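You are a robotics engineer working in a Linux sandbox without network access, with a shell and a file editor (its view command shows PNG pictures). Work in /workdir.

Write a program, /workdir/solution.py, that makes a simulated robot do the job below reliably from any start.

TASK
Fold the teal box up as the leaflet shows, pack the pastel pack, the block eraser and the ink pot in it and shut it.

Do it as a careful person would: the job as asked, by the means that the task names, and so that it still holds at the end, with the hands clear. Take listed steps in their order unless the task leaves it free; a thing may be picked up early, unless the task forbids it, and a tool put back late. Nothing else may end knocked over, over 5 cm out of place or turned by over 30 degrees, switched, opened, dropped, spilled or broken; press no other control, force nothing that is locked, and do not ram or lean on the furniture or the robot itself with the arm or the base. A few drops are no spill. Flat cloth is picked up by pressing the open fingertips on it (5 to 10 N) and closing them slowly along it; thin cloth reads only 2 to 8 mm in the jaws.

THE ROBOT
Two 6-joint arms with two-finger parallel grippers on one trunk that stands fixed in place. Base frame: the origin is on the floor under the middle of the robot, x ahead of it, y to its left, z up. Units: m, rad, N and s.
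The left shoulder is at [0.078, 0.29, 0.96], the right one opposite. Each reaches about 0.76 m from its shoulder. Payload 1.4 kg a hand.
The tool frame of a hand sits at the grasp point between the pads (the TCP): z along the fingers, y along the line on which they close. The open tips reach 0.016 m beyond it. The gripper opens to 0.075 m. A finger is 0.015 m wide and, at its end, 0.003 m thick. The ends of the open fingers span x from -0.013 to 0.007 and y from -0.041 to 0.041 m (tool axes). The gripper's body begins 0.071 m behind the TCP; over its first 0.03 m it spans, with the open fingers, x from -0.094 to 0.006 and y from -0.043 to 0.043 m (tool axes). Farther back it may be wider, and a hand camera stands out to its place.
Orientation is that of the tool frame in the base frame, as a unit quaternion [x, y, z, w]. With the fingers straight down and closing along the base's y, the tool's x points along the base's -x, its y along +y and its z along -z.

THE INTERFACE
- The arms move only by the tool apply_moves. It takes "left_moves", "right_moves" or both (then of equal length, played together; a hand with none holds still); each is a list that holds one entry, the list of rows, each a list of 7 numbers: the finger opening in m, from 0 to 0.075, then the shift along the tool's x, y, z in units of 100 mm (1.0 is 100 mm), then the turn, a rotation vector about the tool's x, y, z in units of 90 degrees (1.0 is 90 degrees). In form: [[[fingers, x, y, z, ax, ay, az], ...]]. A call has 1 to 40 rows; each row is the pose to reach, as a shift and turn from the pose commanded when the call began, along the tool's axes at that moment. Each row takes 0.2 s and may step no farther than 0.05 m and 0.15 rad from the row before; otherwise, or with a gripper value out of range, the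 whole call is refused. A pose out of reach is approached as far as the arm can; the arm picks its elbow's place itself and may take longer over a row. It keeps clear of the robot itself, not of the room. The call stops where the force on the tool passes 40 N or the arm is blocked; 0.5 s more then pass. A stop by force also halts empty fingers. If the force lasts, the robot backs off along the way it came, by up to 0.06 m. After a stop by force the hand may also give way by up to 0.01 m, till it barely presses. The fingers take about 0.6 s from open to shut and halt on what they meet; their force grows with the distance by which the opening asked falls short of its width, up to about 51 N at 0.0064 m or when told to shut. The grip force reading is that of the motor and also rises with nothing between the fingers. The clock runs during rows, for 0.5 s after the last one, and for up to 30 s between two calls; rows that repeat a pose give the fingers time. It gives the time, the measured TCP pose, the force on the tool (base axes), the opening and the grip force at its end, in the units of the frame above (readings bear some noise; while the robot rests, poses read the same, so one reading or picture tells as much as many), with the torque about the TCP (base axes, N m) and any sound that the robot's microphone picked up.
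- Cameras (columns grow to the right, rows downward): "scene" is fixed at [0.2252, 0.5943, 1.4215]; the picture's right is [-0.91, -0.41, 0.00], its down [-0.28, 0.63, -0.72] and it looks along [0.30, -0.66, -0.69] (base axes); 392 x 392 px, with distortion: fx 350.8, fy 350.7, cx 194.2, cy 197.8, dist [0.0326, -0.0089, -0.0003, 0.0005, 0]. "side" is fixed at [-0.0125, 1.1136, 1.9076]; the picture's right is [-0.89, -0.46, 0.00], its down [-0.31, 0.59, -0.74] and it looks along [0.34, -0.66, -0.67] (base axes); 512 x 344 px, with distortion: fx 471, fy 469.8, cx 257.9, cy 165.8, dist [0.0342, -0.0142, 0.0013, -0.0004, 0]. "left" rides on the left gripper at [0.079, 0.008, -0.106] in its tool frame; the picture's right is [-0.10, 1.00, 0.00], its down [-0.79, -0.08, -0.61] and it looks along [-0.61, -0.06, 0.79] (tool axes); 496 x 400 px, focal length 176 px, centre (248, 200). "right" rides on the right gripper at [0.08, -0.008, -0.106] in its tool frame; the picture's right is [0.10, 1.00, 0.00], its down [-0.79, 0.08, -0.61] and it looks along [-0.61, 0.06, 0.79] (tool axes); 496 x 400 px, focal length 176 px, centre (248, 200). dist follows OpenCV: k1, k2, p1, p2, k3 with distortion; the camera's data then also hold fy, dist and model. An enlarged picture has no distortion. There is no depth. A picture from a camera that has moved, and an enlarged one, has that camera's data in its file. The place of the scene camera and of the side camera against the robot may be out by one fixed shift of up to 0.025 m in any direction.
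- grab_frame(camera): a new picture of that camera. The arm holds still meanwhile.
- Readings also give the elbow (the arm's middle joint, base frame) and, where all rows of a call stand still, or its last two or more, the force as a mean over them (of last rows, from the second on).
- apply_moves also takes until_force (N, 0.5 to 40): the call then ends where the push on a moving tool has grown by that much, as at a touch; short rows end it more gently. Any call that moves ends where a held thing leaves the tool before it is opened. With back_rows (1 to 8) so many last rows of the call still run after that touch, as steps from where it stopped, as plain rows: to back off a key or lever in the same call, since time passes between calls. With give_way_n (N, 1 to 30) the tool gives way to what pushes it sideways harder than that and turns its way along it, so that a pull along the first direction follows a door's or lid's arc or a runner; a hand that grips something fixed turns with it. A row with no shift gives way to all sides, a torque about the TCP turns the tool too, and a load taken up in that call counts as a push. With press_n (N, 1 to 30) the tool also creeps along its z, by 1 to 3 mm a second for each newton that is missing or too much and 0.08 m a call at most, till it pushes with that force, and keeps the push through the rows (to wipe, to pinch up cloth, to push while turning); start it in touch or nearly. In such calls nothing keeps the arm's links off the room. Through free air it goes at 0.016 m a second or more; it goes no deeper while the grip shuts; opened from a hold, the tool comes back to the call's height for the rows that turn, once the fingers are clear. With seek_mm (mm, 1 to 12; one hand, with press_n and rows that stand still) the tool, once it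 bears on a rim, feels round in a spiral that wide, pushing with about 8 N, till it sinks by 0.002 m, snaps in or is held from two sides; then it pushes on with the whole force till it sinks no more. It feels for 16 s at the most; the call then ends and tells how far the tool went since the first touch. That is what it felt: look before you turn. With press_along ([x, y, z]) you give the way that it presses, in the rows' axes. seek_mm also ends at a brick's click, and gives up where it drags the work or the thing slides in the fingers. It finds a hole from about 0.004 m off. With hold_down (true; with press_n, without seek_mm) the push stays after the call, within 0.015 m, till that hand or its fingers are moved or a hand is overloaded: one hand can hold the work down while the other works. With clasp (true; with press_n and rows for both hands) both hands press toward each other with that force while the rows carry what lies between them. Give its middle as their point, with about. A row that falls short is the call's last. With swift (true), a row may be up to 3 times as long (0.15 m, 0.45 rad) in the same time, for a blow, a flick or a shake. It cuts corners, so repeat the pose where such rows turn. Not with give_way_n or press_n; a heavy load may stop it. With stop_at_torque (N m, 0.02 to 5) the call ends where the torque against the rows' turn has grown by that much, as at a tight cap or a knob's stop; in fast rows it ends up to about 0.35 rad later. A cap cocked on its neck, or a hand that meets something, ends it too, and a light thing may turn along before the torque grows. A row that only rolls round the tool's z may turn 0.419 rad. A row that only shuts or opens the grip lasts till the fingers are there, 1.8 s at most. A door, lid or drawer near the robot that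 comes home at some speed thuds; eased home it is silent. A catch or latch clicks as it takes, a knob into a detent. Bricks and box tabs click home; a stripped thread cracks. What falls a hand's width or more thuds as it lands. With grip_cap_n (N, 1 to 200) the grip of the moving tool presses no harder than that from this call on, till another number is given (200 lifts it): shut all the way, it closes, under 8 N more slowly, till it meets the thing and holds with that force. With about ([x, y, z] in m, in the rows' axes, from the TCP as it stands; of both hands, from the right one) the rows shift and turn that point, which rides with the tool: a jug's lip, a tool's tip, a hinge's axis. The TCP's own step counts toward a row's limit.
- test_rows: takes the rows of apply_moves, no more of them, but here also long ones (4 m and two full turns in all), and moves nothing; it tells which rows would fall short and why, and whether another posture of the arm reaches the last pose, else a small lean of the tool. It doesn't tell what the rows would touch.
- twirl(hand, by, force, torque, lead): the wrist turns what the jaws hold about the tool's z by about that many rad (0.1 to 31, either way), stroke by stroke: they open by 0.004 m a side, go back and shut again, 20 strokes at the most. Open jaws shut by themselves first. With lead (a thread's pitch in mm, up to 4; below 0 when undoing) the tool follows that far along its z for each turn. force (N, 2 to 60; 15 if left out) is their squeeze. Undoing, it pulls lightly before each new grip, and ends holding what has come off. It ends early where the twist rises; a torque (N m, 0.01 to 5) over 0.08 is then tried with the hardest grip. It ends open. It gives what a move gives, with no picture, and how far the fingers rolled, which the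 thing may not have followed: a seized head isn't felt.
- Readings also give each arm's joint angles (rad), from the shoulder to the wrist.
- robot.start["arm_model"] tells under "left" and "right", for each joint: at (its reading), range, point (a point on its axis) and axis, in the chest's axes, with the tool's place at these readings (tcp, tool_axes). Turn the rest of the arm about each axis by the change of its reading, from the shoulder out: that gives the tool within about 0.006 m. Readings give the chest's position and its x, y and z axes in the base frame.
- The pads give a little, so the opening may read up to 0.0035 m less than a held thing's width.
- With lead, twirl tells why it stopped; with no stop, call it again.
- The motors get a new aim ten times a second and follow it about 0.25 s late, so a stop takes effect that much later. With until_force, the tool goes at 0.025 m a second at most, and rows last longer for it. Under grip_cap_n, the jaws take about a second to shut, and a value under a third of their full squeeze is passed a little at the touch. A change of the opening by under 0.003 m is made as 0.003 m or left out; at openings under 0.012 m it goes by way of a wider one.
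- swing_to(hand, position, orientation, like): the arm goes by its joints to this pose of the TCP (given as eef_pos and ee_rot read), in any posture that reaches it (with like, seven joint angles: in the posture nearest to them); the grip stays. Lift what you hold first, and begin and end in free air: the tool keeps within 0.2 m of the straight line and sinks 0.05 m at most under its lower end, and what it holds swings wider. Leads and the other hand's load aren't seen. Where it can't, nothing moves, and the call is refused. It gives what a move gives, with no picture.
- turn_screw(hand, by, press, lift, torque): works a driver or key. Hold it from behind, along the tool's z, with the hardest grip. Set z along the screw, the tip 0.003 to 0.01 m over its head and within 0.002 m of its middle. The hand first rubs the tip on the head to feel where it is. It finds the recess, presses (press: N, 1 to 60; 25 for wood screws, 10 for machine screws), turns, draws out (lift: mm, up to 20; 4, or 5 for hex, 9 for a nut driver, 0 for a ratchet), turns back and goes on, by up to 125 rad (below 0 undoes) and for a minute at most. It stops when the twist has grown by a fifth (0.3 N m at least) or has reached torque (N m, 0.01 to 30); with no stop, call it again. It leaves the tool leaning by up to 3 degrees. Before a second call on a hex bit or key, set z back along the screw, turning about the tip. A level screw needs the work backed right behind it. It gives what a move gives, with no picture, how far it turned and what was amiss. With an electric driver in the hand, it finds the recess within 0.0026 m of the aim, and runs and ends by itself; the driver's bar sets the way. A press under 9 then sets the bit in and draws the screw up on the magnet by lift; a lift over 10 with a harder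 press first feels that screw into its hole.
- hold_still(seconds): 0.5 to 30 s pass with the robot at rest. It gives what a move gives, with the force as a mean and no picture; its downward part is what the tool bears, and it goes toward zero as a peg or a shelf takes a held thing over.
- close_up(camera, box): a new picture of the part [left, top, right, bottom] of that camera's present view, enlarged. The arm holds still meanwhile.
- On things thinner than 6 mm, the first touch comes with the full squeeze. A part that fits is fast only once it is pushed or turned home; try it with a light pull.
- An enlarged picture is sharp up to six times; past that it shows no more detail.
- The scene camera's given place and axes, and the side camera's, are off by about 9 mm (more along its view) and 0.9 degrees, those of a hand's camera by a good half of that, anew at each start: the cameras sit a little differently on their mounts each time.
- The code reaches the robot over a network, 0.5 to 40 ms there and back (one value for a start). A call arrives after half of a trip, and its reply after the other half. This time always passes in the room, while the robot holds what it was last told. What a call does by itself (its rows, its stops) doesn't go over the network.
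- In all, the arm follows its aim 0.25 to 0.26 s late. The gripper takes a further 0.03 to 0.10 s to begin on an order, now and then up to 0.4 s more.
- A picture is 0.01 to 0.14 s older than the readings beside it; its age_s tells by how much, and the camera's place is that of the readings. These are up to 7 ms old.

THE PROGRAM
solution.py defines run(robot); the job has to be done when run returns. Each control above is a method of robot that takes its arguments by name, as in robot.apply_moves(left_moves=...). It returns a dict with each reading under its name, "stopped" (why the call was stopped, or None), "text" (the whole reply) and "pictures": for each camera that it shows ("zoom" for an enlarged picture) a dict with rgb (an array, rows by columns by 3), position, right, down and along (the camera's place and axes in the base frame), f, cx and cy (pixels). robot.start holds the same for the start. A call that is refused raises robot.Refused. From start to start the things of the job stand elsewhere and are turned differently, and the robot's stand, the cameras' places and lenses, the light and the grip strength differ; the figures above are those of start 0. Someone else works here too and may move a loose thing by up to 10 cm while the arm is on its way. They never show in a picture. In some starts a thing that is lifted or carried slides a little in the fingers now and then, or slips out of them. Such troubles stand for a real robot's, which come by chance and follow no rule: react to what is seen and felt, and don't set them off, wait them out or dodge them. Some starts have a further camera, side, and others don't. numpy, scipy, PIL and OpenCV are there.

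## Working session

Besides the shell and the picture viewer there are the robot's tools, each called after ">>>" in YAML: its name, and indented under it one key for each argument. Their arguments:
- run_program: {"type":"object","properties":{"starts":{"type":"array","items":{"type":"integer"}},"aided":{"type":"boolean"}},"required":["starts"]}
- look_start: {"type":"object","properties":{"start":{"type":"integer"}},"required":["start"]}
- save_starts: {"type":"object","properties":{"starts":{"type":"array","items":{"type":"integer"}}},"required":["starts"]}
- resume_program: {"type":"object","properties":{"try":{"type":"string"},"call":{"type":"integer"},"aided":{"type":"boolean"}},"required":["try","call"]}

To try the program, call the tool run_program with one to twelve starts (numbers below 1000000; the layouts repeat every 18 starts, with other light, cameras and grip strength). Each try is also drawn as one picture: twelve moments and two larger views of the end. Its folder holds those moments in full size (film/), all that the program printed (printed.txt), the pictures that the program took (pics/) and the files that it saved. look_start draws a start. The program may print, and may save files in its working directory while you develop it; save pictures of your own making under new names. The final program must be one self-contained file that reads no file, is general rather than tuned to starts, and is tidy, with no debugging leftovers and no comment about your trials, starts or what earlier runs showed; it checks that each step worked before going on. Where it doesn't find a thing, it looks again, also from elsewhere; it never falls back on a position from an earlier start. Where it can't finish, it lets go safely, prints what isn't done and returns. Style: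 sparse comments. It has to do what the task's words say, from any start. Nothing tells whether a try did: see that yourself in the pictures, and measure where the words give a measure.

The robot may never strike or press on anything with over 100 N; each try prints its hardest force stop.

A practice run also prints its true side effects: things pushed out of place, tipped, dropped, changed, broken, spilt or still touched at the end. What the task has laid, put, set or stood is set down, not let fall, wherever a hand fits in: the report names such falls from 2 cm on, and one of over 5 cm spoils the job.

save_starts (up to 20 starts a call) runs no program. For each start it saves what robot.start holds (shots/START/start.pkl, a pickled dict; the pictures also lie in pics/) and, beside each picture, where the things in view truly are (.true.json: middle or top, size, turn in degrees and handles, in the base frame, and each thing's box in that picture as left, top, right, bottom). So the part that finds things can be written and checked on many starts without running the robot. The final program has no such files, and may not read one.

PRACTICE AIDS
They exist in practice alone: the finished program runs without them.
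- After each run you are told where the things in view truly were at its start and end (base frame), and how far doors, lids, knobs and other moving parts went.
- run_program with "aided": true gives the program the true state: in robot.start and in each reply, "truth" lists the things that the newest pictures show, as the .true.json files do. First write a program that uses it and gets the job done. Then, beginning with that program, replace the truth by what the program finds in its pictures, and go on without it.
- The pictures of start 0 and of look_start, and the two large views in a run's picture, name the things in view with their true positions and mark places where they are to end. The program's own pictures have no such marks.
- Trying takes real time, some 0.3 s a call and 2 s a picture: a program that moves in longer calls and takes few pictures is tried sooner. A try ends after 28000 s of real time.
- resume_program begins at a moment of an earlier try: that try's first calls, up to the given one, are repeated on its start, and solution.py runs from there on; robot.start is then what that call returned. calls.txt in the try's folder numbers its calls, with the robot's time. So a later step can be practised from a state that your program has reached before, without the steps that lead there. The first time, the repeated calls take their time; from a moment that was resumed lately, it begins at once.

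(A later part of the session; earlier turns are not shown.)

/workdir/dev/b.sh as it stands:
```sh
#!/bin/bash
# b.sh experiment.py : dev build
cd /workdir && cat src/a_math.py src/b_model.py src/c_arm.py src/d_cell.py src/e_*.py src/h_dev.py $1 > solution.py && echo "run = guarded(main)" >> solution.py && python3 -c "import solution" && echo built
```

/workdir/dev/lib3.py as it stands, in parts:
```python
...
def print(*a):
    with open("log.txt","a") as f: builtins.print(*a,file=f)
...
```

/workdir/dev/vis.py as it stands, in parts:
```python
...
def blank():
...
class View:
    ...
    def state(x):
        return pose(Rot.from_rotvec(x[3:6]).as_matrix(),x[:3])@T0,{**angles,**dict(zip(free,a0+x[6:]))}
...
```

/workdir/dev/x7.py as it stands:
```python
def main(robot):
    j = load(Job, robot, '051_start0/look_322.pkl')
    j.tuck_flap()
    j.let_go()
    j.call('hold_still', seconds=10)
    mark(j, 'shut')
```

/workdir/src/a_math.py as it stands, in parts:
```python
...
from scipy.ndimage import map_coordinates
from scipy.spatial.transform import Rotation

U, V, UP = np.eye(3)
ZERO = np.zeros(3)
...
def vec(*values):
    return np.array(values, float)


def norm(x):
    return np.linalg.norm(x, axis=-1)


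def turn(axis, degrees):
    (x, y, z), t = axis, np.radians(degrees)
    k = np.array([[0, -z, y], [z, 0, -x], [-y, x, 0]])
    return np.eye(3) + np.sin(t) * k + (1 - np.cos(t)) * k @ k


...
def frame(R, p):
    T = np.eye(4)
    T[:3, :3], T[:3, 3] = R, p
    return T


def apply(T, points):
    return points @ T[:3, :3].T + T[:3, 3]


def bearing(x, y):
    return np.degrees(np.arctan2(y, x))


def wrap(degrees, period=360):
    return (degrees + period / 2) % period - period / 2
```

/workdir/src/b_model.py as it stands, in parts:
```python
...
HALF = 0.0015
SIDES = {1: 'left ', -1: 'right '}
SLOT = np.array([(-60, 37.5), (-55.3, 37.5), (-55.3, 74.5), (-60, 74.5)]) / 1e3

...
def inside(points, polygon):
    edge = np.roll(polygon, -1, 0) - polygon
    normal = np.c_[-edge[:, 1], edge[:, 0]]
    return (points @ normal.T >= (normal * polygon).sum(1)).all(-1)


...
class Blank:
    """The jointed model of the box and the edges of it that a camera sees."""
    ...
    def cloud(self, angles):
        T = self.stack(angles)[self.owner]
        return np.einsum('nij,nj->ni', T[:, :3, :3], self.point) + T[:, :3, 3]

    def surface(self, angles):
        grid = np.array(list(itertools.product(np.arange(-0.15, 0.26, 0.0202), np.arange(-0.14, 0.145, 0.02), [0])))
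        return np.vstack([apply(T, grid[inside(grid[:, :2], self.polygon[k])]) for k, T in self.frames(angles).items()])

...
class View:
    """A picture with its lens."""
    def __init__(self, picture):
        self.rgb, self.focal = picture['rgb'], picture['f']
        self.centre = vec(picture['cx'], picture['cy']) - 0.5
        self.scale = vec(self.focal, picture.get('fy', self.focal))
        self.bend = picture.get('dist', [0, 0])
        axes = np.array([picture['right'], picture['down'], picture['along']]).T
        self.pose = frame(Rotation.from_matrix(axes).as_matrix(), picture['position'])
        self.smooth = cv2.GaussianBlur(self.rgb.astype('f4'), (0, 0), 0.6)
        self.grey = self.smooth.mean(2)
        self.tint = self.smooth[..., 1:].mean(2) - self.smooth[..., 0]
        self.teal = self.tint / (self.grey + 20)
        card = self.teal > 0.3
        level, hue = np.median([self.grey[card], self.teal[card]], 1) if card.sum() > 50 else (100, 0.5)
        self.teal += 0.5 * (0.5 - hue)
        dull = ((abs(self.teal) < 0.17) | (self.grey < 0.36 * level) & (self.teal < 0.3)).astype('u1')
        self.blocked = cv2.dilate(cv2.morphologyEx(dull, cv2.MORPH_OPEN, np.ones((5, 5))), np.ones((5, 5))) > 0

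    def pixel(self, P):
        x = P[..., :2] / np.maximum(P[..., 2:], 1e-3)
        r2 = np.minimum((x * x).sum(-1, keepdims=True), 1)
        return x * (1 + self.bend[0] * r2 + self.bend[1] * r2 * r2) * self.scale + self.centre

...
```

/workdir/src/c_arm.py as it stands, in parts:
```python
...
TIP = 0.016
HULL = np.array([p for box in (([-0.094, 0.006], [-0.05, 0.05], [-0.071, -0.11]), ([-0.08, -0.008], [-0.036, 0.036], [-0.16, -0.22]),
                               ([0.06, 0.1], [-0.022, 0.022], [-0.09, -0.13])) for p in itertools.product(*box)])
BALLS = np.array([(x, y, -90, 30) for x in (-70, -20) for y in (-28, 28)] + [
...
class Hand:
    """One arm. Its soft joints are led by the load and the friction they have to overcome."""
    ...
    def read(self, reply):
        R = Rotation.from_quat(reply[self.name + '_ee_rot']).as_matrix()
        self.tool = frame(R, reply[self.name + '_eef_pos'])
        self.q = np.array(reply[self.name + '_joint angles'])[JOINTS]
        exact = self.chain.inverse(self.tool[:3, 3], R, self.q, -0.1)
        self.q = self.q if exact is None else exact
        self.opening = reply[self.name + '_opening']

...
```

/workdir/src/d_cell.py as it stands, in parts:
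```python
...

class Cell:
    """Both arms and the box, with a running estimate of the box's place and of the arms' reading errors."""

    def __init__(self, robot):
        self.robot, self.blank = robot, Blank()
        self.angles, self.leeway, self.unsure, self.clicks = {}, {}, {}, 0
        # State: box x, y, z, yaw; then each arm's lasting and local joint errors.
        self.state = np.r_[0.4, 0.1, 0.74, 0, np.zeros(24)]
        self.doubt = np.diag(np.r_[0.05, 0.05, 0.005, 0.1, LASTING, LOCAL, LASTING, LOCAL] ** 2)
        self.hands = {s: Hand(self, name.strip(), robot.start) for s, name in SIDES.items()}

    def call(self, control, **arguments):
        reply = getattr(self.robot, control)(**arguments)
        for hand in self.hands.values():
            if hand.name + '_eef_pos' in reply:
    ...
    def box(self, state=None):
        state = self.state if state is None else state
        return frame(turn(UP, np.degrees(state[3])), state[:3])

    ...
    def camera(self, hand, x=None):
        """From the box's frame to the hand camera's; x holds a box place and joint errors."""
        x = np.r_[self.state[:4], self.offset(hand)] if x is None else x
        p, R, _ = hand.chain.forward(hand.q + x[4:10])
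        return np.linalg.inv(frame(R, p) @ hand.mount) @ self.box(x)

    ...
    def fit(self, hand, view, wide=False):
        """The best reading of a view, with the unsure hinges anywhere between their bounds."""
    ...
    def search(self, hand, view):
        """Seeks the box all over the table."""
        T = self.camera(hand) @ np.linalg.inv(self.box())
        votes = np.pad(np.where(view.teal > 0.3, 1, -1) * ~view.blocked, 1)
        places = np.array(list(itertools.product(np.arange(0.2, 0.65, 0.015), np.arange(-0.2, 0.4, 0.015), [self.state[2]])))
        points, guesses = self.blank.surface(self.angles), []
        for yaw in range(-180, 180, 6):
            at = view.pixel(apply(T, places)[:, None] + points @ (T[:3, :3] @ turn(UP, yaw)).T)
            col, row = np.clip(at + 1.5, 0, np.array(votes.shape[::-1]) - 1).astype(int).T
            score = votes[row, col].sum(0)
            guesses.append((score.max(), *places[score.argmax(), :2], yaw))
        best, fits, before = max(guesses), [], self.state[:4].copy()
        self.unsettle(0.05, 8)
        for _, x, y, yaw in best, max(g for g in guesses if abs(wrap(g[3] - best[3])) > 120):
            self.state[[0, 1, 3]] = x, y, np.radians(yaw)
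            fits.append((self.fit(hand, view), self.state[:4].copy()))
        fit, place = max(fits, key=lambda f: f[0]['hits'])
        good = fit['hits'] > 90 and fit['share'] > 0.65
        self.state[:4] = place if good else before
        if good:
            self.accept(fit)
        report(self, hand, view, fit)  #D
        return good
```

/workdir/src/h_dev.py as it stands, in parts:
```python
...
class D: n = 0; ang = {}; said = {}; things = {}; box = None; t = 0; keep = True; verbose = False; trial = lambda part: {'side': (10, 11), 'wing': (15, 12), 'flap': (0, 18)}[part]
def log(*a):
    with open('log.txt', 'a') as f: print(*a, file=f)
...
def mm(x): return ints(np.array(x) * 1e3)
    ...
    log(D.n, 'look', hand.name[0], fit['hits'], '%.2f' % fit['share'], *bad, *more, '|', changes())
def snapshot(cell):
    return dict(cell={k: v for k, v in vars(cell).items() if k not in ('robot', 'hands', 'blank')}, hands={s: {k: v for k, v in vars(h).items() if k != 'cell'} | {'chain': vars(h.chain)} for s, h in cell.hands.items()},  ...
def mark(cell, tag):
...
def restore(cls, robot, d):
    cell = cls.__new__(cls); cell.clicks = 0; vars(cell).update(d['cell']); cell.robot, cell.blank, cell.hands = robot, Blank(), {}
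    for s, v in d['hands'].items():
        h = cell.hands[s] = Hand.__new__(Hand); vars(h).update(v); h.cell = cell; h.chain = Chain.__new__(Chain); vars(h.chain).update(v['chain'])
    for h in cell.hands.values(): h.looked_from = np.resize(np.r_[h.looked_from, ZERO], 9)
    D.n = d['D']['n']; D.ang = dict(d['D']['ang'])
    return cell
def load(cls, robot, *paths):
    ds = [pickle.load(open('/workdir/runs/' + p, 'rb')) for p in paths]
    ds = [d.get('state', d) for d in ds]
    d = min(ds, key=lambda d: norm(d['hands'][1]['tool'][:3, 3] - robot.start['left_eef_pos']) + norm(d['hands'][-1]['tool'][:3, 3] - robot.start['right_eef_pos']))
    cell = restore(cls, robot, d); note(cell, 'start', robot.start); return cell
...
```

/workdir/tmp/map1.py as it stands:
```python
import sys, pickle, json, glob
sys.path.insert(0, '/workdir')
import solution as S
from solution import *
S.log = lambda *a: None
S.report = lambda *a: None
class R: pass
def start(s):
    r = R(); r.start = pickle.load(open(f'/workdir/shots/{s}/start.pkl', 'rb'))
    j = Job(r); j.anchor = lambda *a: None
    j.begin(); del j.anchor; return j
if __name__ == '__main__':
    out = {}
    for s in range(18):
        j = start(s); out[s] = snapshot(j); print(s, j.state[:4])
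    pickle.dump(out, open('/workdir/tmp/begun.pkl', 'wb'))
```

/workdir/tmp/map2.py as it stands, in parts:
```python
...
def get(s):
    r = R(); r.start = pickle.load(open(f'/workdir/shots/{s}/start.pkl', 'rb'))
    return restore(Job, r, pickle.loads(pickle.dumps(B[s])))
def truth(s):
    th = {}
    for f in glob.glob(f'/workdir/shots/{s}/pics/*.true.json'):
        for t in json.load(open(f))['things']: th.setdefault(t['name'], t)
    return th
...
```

View /workdir/tmp/m.png

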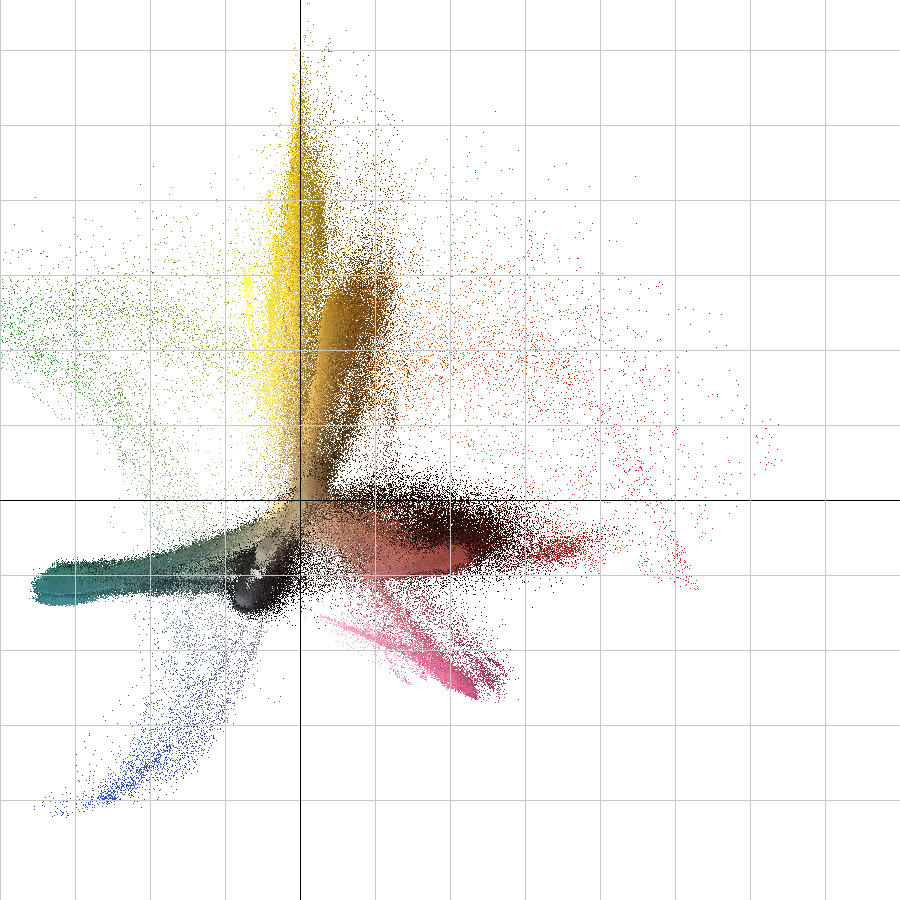

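```bash
cd /workdir && python3 - <<'E'
s = open('src/a_math.py').read()
s = s.replace("from scipy.spatial", "from scipy.optimize import minimize\nfrom scipy.spatial")
s = s.replace('''def bearing(x, y):''', '''def lattice(*axes):
    return np.array(list(itertools.product(*axes)), float)


def bearing(x, y):''')
open('src/a_math.py', 'w').write(s)

s = open('src/b_model.py').read()
s = s.replace("np.array(list(itertools.product(np.arange(-0.15, 0.26, 0.0202), np.arange(-0.14, 0.145, 0.02), [0])))", "lattice(np.arange(-0.15, 0.26, 0.0202), np.arange(-0.14, 0.145, 0.02), [0])")
s = s.replace('''        dull = ((abs(self.teal) < 0.17) | (self.grey < 0.36 * level) & (self.teal < 0.3)).astype('u1')
        self.blocked = cv2.dilate(cv2.morphologyEx(dull, cv2.MORPH_OPEN, np.ones((5, 5))), np.ones((5, 5))) > 0
''', '''        dull = (abs(self.teal) < 0.17) | (self.grey < 0.36 * level) & (self.teal < 0.3)
        chroma = -np.diff(np.log(self.smooth + 12))
        table = (abs(chroma - WOOD) < 0.13).all(2) & (self.grey > 60)
        a, b = (chroma - (np.median(chroma[table], 0) if table.sum() > 500 else WOOD)).transpose(2, 0, 1)
        self.colour = dict(wood=(abs(a) < 0.07) & (abs(b) < 0.13) & (self.grey > 45), dull=dull,
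                           yellow=(a < 0.13) & (a > -0.3) & (b > 0.27), pink=(a > 0.05) & (b < -0.33),
                           red=(a > 0.55) & (abs(b + 0.15) < 0.2) & (self.smooth[..., 0] > 60))
        hiding = (dull | self.colour['yellow'] | self.colour['pink']).astype('u1')
        self.blocked = cv2.dilate(cv2.morphologyEx(hiding, cv2.MORPH_OPEN, np.ones((5, 5))), np.ones((5, 5))) > 0
''')
s = s.replace("SLOT = np", "WOOD = vec(0.2, 0.31)\nSLOT = np")
s = s.rstrip('\n') + '''


class Thing:
    """A block to be packed, known by its size and by the colour of itself or of its cap."""

    def __init__(self, name, size, colour, slot, cap=None):
        self.name, self.size, self.colour, self.slot = name, vec(*size), colour, vec(*slot, 2 * HALF)
        self.body = self.mark = self.size * lattice((-0.5, 0.5), (-0.5, 0.5), (0, 1))
        if cap:
            radius, low = cap
            self.mark = np.array([turn(UP, a) @ vec(radius, 0, z) for a in range(0, 360, 30) for z in (low, size[2])])
            self.body = np.minimum(self.body, vec(1, 1, low))
        self.pose = None

    def seek(self, view, T, level):
        """How well, and in what pose, the thing explains a blot of its colour. T leads from the base to the camera."""
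        mask = cv2.morphologyEx(view.colour[self.colour].astype('u1'), cv2.MORPH_CLOSE, np.ones((5, 5)))
        back, best = np.linalg.inv(T), (0, None)
        for contour in cv2.findContours(mask, cv2.RETR_EXTERNAL, cv2.CHAIN_APPROX_NONE)[0]:
            hull = cv2.convexHull(contour)
            ray = back[:3, :3] @ np.r_[(contour.mean((0, 1)) - view.centre) / view.scale, 1]
            start = back[:3, 3] + ray * (level + self.mark[:, 2].mean() - back[2, 3]) / min(ray[2], -0.05)
            if cv2.contourArea(hull) > 8 and ray[2] < -0.1 and 0.1 < start[0] < 0.85 and abs(start[1]) < 0.5:
                best = max(best, self.explain(view, T, hull, vec(*start[:2], level)), key=lambda fit: fit[0])
        return best

    def explain(self, view, T, hull, start):
        def pose(x):
            return frame(turn(UP, 4 * x[2]), start + vec(x[0], x[1], 0) / 1e3)

        def outline(points, x):
            return cv2.convexHull(view.pixel(apply(T @ pose(x), points)).astype('f4'))[:, 0]

        def cover(polygon):
            edge = np.roll(polygon, -1, 0) - polygon
            normal = np.c_[-edge[:, 1], edge[:, 0]] / (norm(edge)[:, None] + 1e-9)
            return np.clip((grid @ normal.T - (normal * polygon).sum(1)).min(1) + 0.5, 0, 1)

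        def cost(x):
            return -sum(cover(outline(points, x)) @ votes for points, votes in parts)

        if not 0.25 < cv2.contourArea(hull) / cv2.contourArea(outline(self.mark, ZERO)) < 2:
            return 0, None
        shown = view.pixel(apply(T, start + 0.75 * self.size[1] * lattice((-1, 1), (-1, 1), (0, 0.6))))
        low, high = np.clip([shown.min(0), shown.max(0)], 0, view.grey.shape[::-1]).astype(int)
        grid = lattice(*map(range, low, high)).astype(int)
        own, dull = cover(hull[:, 0]) > 0.4, view.colour['dull'][grid[:, 1], grid[:, 0]]
        parts = [(self.mark, np.where(own, 1, -1 + 0.8 * dull))]
        if self.body is not self.mark:
            parts.append((self.body, np.where(own | dull, 0.5, -0.5)))
        guess = min((vec(0, 0, a / 4) for a in range(0, 180, 10)), key=cost)
        x = minimize(cost, guess, method='Nelder-Mead',
                     options=dict(initial_simplex=guess + 3 * np.eye(4, 3), xatol=0.1, fatol=0.3)).x
        mark, body = cover(outline(self.mark, x)), cover(outline(self.body, x))
        return mark @ own / np.maximum(mark, own).sum() * (body @ (own | dull)) / body.sum(), pose(x)


'''
open('src/b_model.py', 'w').write(s)

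s = open('src/c_arm.py').read()
s = s.replace('''HULL = np.array([p for box in (([-0.094, 0.006], [-0.05, 0.05], [-0.071, -0.11]), ([-0.08, -0.008], [-0.036, 0.036], [-0.16, -0.22]),
                               ([0.06, 0.1], [-0.022, 0.022], [-0.09, -0.13])) for p in itertools.product(*box)])''',
'''HULL = np.r_[lattice((-94, 6), (-50, 50), (-71, -110)), lattice((-80, -8), (-36, 36), (-160, -220)),
             lattice((60, 100), (-22, 22), (-90, -130))] / 1e3''')
open('src/c_arm.py', 'w').write(s)

s = open('src/d_cell.py').read()
s = s.replace("np.array(list(itertools.product(np.arange(0.2, 0.65, 0.015), np.arange(-0.2, 0.4, 0.015), [self.state[2]])))", "lattice(np.arange(0.2, 0.65, 0.015), np.arange(-0.2, 0.4, 0.015), [self.state[2]])")
s = s.replace("\n\nclass Cell:", "MAP_CORNER, MAP_STEP, MAP_SIZE = vec(0.1, -0.45), 0.005, (160, 210)\n\n\nclass Cell:", 1)
s = s.replace('''        self.hands = {s: Hand(self, name.strip(), robot.start) for s, name in SIDES.items()}
''', '''        self.hands = {s: Hand(self, name.strip(), robot.start) for s, name in SIDES.items()}
        self.things = [Thing('pastel pack', (0.045, 0.075, 0.017), 'yellow', (0.008, 0.038)),
                       Thing('block eraser', (0.028, 0.05, 0.016), 'pink', (0.024, -0.032)),
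                       Thing('ink pot', (0.034, 0.034, 0.031), 'red', (-0.015, -0.06), cap=(0.012, 0.022))]
''')
s = s.rstrip('\n') + '''

    def spot(self, hand, view, thing):
        """Whether a view shows the thing; its pose is noted then."""
        match, pose = thing.seek(view, self.camera(hand) @ np.linalg.inv(self.box()), self.state[2])
        spotted(self, hand, view, thing, match, pose)  #D
        if match > 0.55:
            thing.pose = pose
        return match > 0.55

    def chart(self, views):
        """Maps the table's front edge and each place's distance from the big things round the flat blank."""
        places = lattice(*map(range, MAP_SIZE), [0]) * MAP_STEP + np.r_[MAP_CORNER, self.state[2]]
        places, wood = apply(np.linalg.inv(self.box()), places).reshape(*MAP_SIZE, 3), 0
        for hand, view in views.items():
            at = view.pixel(apply(self.camera(hand), places)).astype('f4')
            wood = wood | cv2.remap(view.colour['wood'].astype('u1'), at, None, cv2.INTER_NEAREST)
        wood = cv2.morphologyEx(wood, cv2.MORPH_OPEN, np.ones((3, 3)))
        card = np.any([inside(places[..., :2], polygon) for polygon in self.blank.polygon.values()], 0)
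        free = wood | cv2.dilate(card.astype('u1'), np.ones((5, 5)))
        lane = abs(np.arange(MAP_SIZE[1]) * MAP_STEP + MAP_CORNER[1] - 0.11) < 0.25
        starts = wood.argmax(0)[lane & wood.any(0) & (wood.argmax(0) == free.argmax(0))]
        row = int(np.mean(np.percentile(starts, (15, 70)))) if len(starts) else 30
        free[:row + 5] = 1
        taken = cv2.morphologyEx(1 - free, cv2.MORPH_OPEN, np.ones((13, 13)))
        self.edge, self.distance = MAP_CORNER[0] + row * MAP_STEP, cv2.distanceTransform(1 - taken, cv2.DIST_L2, 5) * MAP_STEP

    def room(self, points, tall=0):
        """How far each of these base places is from other things; from the big ones by tall less."""
        room = map_coordinates(self.distance, ((points[..., :2] - MAP_CORNER) / MAP_STEP).T, order=1).T - tall
        for thing in self.things:
            if thing.pose is not None:
                beyond = abs(apply(np.linalg.inv(thing.pose), points)) - thing.size / 2
                room = np.minimum(room, beyond[..., :2].max(-1))
        return room
'''
open('src/d_cell.py', 'w').write(s)

s = open('src/h_dev.py').read()
s = s.replace("def snapshot(cell):", '''def truly(thing):
    t = D.things.get(thing.name)
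    if not t or not D.box: return None
    a = D.box['yaw'] + 90
    return np.r_[(turn(UP, -a) @ (np.array(t['centre']) - D.box['centre']))[:2], t['yaw'] - a, t['centre'][2] - 0.74, t.get('tilt', 0)]
def spotted(cell, hand, view, thing, match, pose):
    out = ''
    if pose is not None:
        T = np.linalg.inv(cell.box()) @ pose; t = truly(thing)
        out = mm(T[:2, 3]) + ',%.0f' % bearing(*T[:2, 0])
        if t is not None: out += ' err %s,%.0f' % (mm(T[:2, 3] - t[:2]), wrap(bearing(*T[:2, 0]) - t[2], 90 if thing.name == 'ink pot' else 180)) + (' TILT %.0f' % t[4] if t[4] > 3 else '')
    if D.keep: pickle.dump(dict(state=snapshot(cell), hand=hand.side, rgb=view.rgb, f=view.focal, c=view.centre, truth=truly(thing), name=thing.name), open('spot_%03d.pkl' % D.n, 'wb'))
    log(D.n, 'spot', hand.name[0], thing.name.split()[1], '%.2f' % match, out)
def snapshot(cell):''')
s = s.replace("if k not in ('robot', 'hands', 'blank')}, hands=", "if k not in ('robot', 'hands', 'blank', 'things')}, things=[t.pose for t in cell.things], hands=")
s = s.replace("cell = cls.__new__(cls); cell.clicks = 0; vars(cell).update(d['cell']); cell.robot, cell.blank, cell.hands = robot, Blank(), {}",
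 "cell = cls(type('R', (), dict(start=pickle.load(open('/workdir/shots/0/start.pkl', 'rb'))))); vars(cell).update(d['cell']); cell.robot, cell.hands = robot, {}\n    for t, p in zip(cell.things, d.get('things', [])): t.pose = p")
open('src/h_dev.py', 'w').write(s)
E
dev/b.sh dev/x7.py && cd tmp && cat > map3.py <<'E'
from map2 import *
import time
S.D.keep = False
tiles = []
for s in range(18):
    j = get(s); th = truth(s); D.things = th; D.box = th['teal box']; out = []
    S.log = lambda *a: out.append(' '.join(map(str, a[2:5])) + ' ' + (a[5].split('err')[-1]))
    views = {h: View(j.robot.start['pictures'][h.name]) for h in j.hands.values()}
    t = time.time()
    for h, v in views.items():
        for k in j.things: j.spot(h, v, k)
    j.chart(views); print(s, 'edge %.3f' % j.edge, ' | '.join(out), '%.1fs' % (time.time() - t))
    P = (lattice(*map(range, MAP_SIZE), [0]) * MAP_STEP + np.r_[MAP_CORNER, 0]).reshape(*MAP_SIZE, 3)
    im = cv2.cvtColor(np.clip(j.room(P) * 2500 + 60 * (j.room(P) > 0), 0, 255).astype('u1'), cv2.COLOR_GRAY2BGR)
    c = ((apply(j.box(), j.blank.cloud({}))[:, :2] - MAP_CORNER) / MAP_STEP).round().astype(int); im[c[:, 0], c[:, 1]] = 0, 0, 255
    im[int(round((j.edge - 0.1) / MAP_STEP))] = 255, 0, 0
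    tiles.append(cv2.resize(im[::-1, ::-1], None, fx=1.5, fy=1.5))
cv2.imwrite('m.png', np.vstack([np.hstack(tiles[i:i + 6]) for i in (0, 6, 12)]))
E
python3 map3.py
```

```text
built
0 edge 0.230 l pack 0.91  2,-2,3 | l eraser 0.82  2,-3,-2 | l pot 0.00  | r pack 0.93  1,0,1 | r eraser 0.77  2,1,2 | r pot 0.39  1,1,26 0.2s
1 edge 0.275 l pack 0.00  | l eraser 0.74  3,-1,4 | l pot 0.00  | r pack 0.92  -4,-1,-1 | r eraser 0.74  0,2,-1 | r pot 0.35  -4,-1,37 0.1s
2 edge 0.225 l pack 0.91  -3,-1,-0 | l eraser 0.82  4,-5,0 | l pot 0.15  13,508,21 | r pack 0.94  0,-1,0 | r eraser 0.52  1,0,-14 | r pot 0.30  -4,3,-20 0.2s
3 edge 0.225 l pack 0.59  0,0,6 TILT 4 | l eraser 0.71  2,1,-3 | l pot 0.10  -277,375,-39 | r pack 0.84  -2,2,1 TILT 4 | r eraser 0.74  -1,2,1 | r pot 0.53  -3,2,16 0.2s
4 edge 0.310 l pack 0.92  2,-4,2 | l eraser 0.66  6,-4,-4 | l pot 0.00  | r pack 0.94  4,0,-0 | r eraser 0.52  2,3,10 | r pot 0.37  87,394,-3 0.2s
5 edge 0.290 l pack 0.90  -1,0,2 | l eraser 0.73  2,-2,-4 | l pot 0.13  -207,415,30 | r pack 0.87  -1,2,1 | r eraser 0.59  2,5,-5 | r pot 0.26  6,3,24 0.2s
6 edge 0.180 l pack 0.93  0,-2,-0 | l eraser 0.79  2,-3,2 | l pot 0.48  7,-6,-3 | r pack 0.91  2,-3,0 | r eraser 0.79  4,-2,-0 | r pot 0.44  5,-1,44 0.4s
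7 edge 0.185 l pack 0.94  -2,2,0 | l eraser 0.38  7,-6,-70 | l pot 0.59  -5,2,-17 | r pack 0.90  -1,0,-0 | r eraser 0.59  0,7,-4 | r pot 0.40  -1,-1,-3 0.5s
8 edge 0.185 l pack 0.96  -1,1,0 | l eraser 0.78  -3,1,1 | l pot 0.54  -1,-2,-23 | r pack 0.94  -2,0,0 | r eraser 0.74  -5,1,-1 | r pot 0.39  -4,2,37 0.5s
9 edge 0.210 l pack 0.91  -2,-1,2 | l eraser 0.84  0,-1,-0 | l pot 0.59  -3,2,26 | r pack 0.94  0,0,0 | r eraser 0.77  0,3,-0 | r pot 0.44  -6,0,11 0.2s
10 edge 0.285 l pack 0.95  1,-3,1 | l eraser 0.66  2,-5,2 | l pot 0.00  | r pack 0.87  2,0,0 | r eraser 0.52  5,2,9 | r pot 0.00  0.2s
11 edge 0.195 l pack 0.94  0,-3,1 | l eraser 0.85  -2,-4,-0 | l pot 0.42  1,2,16 | r pack 0.95  2,0,0 | r eraser 0.84  1,-1,-3 | r pot 0.31  -3,1,4 0.5s
12 edge 0.150 l pack 0.96  -5,3,0 | l eraser 0.68  -6,3,7 | l pot 0.29  -3,-4,27 | r pack 0.94  -4,1,0 | r eraser 0.71  -4,0,-2 | r pot 0.30  -2,-2,-0 0.3s
13 edge 0.190 l pack 0.95  1,1,0 | l eraser 0.68  -3,2,-7 | l pot 0.54  -3,4,17 | r pack 0.94  2,1,1 | r eraser 0.52  0,4,-10 | r pot 0.32  -1,-1,11 0.4s
14 edge 0.225 l pack 0.91  0,-2,-1 | l eraser 0.76  0,-4,5 | l pot 0.59  2,1,10 | r pack 0.96  3,-3,0 | r eraser 0.73  4,-2,-2 | r pot 0.46  1,1,-6 0.4s
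15 edge 0.180 l pack 0.95  -1,-1,-0 | l eraser 0.72  -1,-2,5 | l pot 0.14  -129,452,-4 | r pack 0.91  1,0,1 | r eraser 0.70  0,2,-2 | r pot 0.39  -1,0,39 0.5s
16 edge 0.175 l pack 0.92  -1,-5,1 | l eraser 0.84  3,-4,-1 | l pot 0.61  3,3,21 | r pack 0.93  4,0,1 | r eraser 0.71  5,1,3 | r pot 0.46  4,4,-4 0.7s
17 edge 0.170 l pack 0.89  -2,-2,-2 | l eraser 0.71  1,-3,-3 | l pot 0.56  0,1,-10 | r pack 0.92  1,0,-0 | r eraser 0.70  3,-1,1 | r pot 0.49  -2,0,-21 0.2s/workdir/solution.py:318: RuntimeWarning: invalid value encountered in scalar divide
  return mark @ own / np.maximum(mark, own).sum() * (body @ (own | dull)) / body.sum(), pose(x)
```

View /workdir/tmp/m.png

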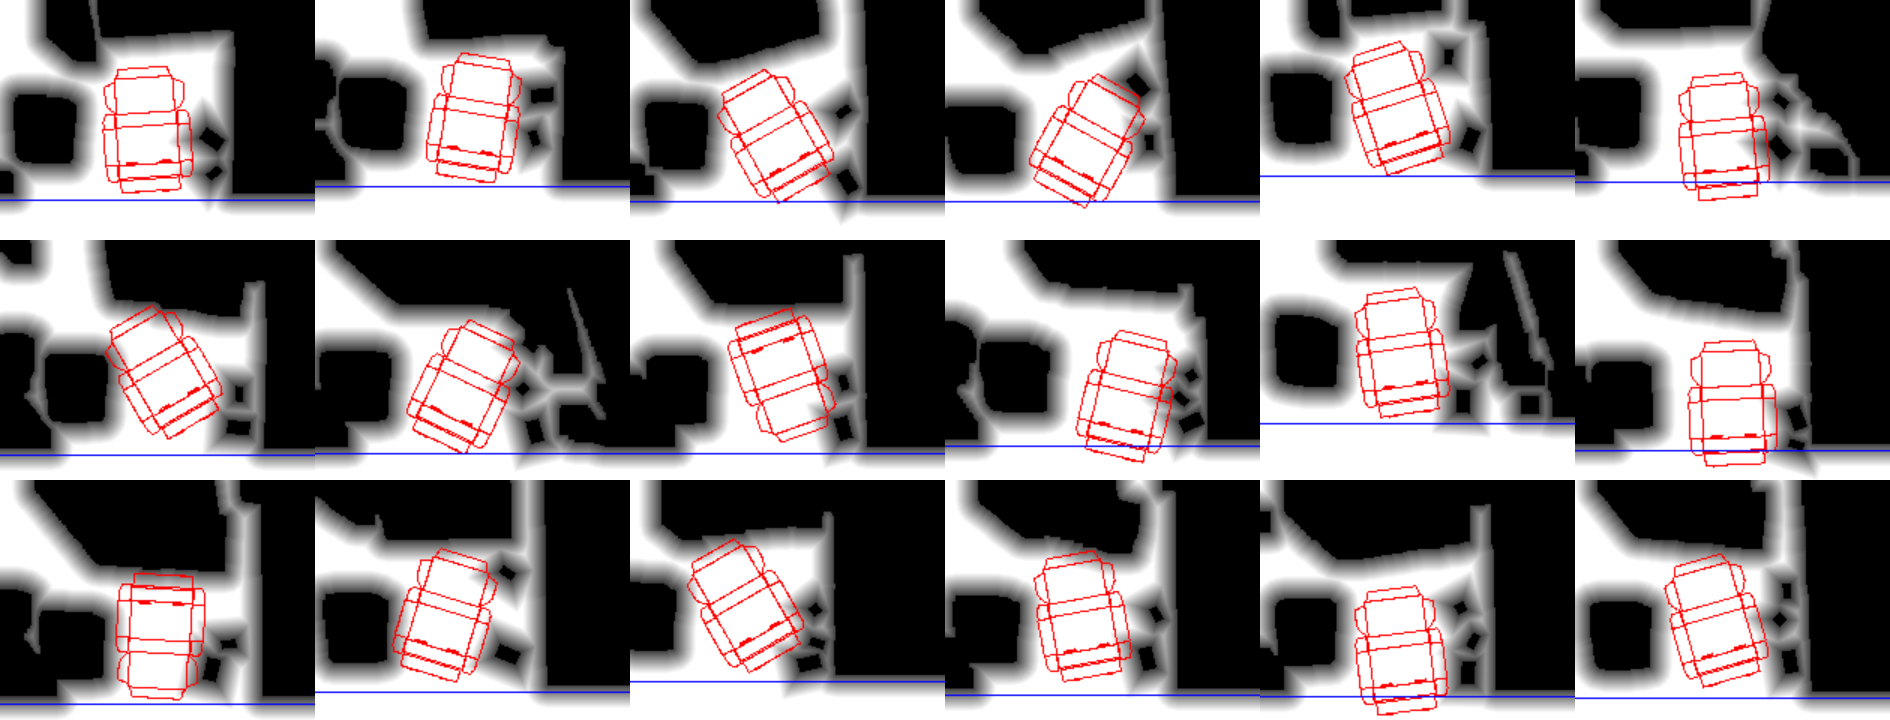

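```bash
cd /workdir/tmp && cat > ov.py <<'E'
from map2 import *
def tile(j, h, v, thing, pose, k=30):
    T = j.camera(h) @ np.linalg.inv(j.box()) @ pose
    c = v.pixel(apply(T, thing.size * [0, 0, 0.5])); z = 200 / k
    crop = lambda im, f: cv2.resize(cv2.getRectSubPix(im, (k, k), tuple(map(float, np.round(c) + 0.5))), (200, 200), interpolation=f)
    a = crop(v.rgb[..., ::-1].copy(), cv2.INTER_CUBIC)
    m = crop(np.dstack([v.colour['dull'], v.colour['wood'], v.colour[thing.colour]]).astype('u1') * 200, cv2.INTER_NEAREST)
    for im in a, m:
        for pts in thing.mark, thing.body:
            cv2.polylines(im, [cv2.convexHull(np.round((v.pixel(apply(T, pts)) - np.round(c) - 0.5 + k / 2) * z).astype('i4'))], True, (255, 255, 255), 1)
    return np.vstack([a, m])
if __name__ == '__main__':
    rows = []
    for ti, ss in (2, (7, 9, 11, 12, 13, 14, 16, 17, 0)), (1, (2, 4, 7, 9, 10, 12, 13, 14, 16)):
        row = []
        for s in ss:
            j = get(s); th = truth(s); thing = j.things[ti]; t = th[thing.name]; b = th['teal box']; h = j.hands[-1]
            v = View(j.robot.start['pictures'][h.name])
            m, pose = thing.seek(v, j.camera(h) @ np.linalg.inv(j.box()), j.state[2])
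            if pose is None: continue
            if ti == 2: pose[:3, :3] = turn(UP, t['yaw'] - b['yaw'] - 90 + np.degrees(j.state[3]))
            row.append(tile(j, h, v, thing, pose))
        rows.append(np.hstack(row))
    cv2.imwrite('m.png', np.vstack(rows))
E
python3 ov.py 2>/dev/null
```

```text
(no output)
```

View /workdir/tmp/m.png

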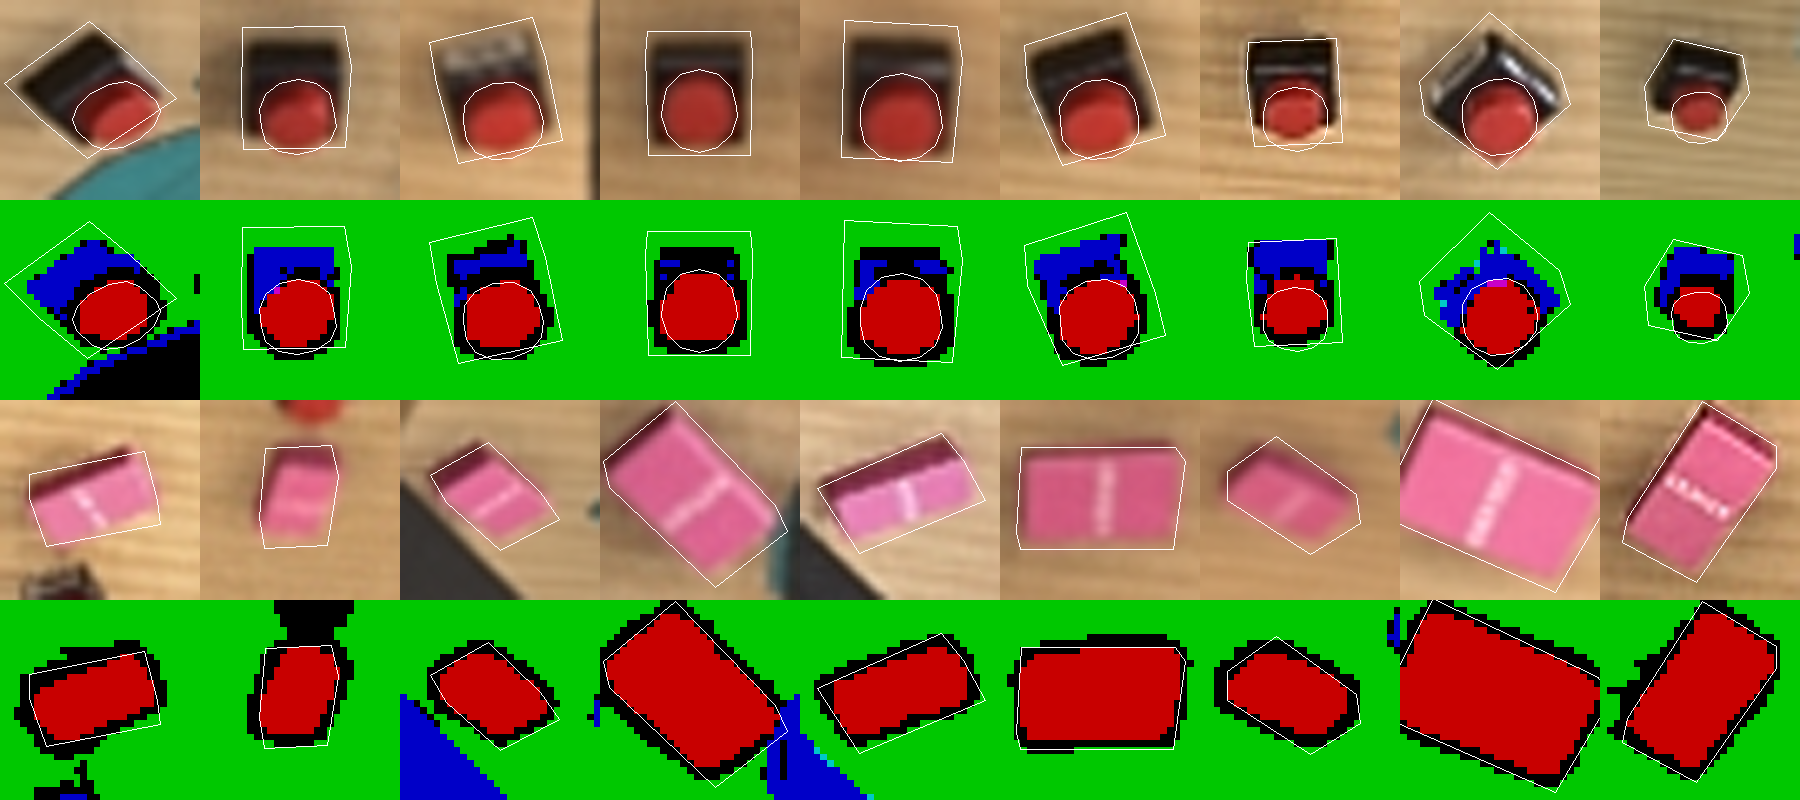

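```bash
cd /workdir && python3 - <<'E'
s = open('src/b_model.py').read()
a = s.index("        a, b = (chroma - (np.median"); b = s.index("        hiding = ")
s = s[:a] + '''        usual, light = (np.median(chroma[table], 0), np.median(self.grey[table])) if table.sum() > 500 else (WOOD, 140)
        a, b = (chroma - usual).transpose(2, 0, 1)
        wood = (abs(a) < 0.07) & (abs(b) < 0.13) & (self.grey > 45)
        self.colour = dict(wood=wood, dark=(dull | (self.grey < 0.62 * light)) & (self.teal < 0.3),
                           yellow=(a < 0.13) & (a > -0.3) & (b > 0.27), pink=(a > 0.05) & (b < -0.33),
                           red=(a > 0.55) & (abs(b + 0.15) < 0.2) & (self.smooth[..., 0] > 60))
''' + s[b:]
s = s.replace('''        own, dull = cover(hull[:, 0]) > 0.4, view.colour['dull'][grid[:, 1], grid[:, 0]]
        parts = [(self.mark, np.where(own, 1, -1 + 0.8 * dull))]
        if self.body is not self.mark:
            parts.append((self.body, np.where(own | dull, 0.5, -0.5)))''', '''        own, dark = cover(hull[:, 0], 0.8), view.colour['dark'][grid[:, 1], grid[:, 0]]
        parts = [(self.mark, np.maximum(2 * own - 1, 0.7 * dark - 1))]
        if self.body is not self.mark:
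            parts.append((self.body, np.maximum(own, dark) - 0.5))''')
s = s.replace("def cover(polygon):", "def cover(polygon, grown=0):").replace(".min(1) + 0.5, 0, 1)", ".min(1) + 0.5 + grown, 0, 1)")
s = s.replace("return mark @ own / np.maximum(mark, own).sum() * (body @ (own | dull)) / body.sum(), pose(x)",
 "return mark @ own / (np.maximum(mark, own).sum() + 1) * (body @ np.maximum(own, dark)) / (body.sum() + 1), pose(x)")
s = s.replace("fatol=0.3)", "fatol=0.1)")
open('src/b_model.py', 'w').write(s)
E
dev/b.sh dev/x7.py && cd tmp && python3 map3.py | sed 's/l pack.*| l pot/l pot/; s/r pack[^|]*|//'
```

```text
built
0 edge 0.230 l pot 0.00  |  r eraser 0.89  2,0,-0 | r pot 0.69  -3,-1,13 0.2s
1 edge 0.275 l pot 0.00  |  r eraser 0.82  -1,1,1 | r pot 0.64  -8,-2,27 0.1s
2 edge 0.225 l pot 0.36  12,507,-6 |  r eraser 0.71  1,0,-1 | r pot 0.57  -6,3,-19 0.2s
3 edge 0.225 l pot 0.24  -279,372,38 |  r eraser 0.84  -1,1,1 | r pot 0.80  -7,-1,-2 0.1s
4 edge 0.310 l pot 0.21  -57,435,34 |  r eraser 0.64  -2,4,7 | r pot 0.55  -3,2,-3 0.2s
5 edge 0.290 l pot 0.27  -205,414,-22 |  r eraser 0.74  0,4,-2 | r pot 0.58  0,0,13 0.2s
6 edge 0.180 l pot 0.65  6,-3,-16 |  r eraser 0.83  4,-2,1 | r pot 0.68  2,1,11 0.7s
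7 edge 0.185 l pot 0.71  -4,1,-10 |  r eraser 0.74  -1,4,-0 | r pot 0.64  -1,-2,-3 0.6s
8 edge 0.185 l pot 0.70  -2,-2,-9 |  r eraser 0.82  -4,1,-1 | r pot 0.68  0,0,20 1.0s
9 edge 0.210 l pot 0.73  -4,2,12 |  r eraser 0.86  -1,1,2 | r pot 0.70  -6,-1,39 0.5s
10 edge 0.285 l pot 0.22  -121,527,24 |  r eraser 0.69  4,1,7 | r pot 0.00  0.3s
11 edge 0.195 l pot 0.70  0,2,7 |  r eraser 0.93  1,-1,-1 | r pot 0.57  -5,0,4 0.7s
12 edge 0.150 l pot 0.68  -3,-4,15 |  r eraser 0.80  -3,0,1 | r pot 0.64  -1,-1,-0 0.3s
13 edge 0.190 l pot 0.74  -3,4,7 |  r eraser 0.66  -1,1,4 | r pot 0.70  -1,-1,7 0.9s
14 edge 0.225 l pot 0.73  2,0,5 |  r eraser 0.86  3,-2,1 | r pot 0.74  1,0,-4 0.7s
15 edge 0.180 l pot 0.31  -129,453,-45 |  r eraser 0.81  -1,2,-0 | r pot 0.67  -5,0,14 0.8s
16 edge 0.175 l pot 0.74  1,2,5 |  r eraser 0.85  4,1,0 | r pot 0.75  0,3,0 0.9s
17 edge 0.170 l pot 0.68  -1,0,-5 |  r eraser 0.77  0,-1,1 | r pot 0.66  -2,-1,-5 0.4s
```

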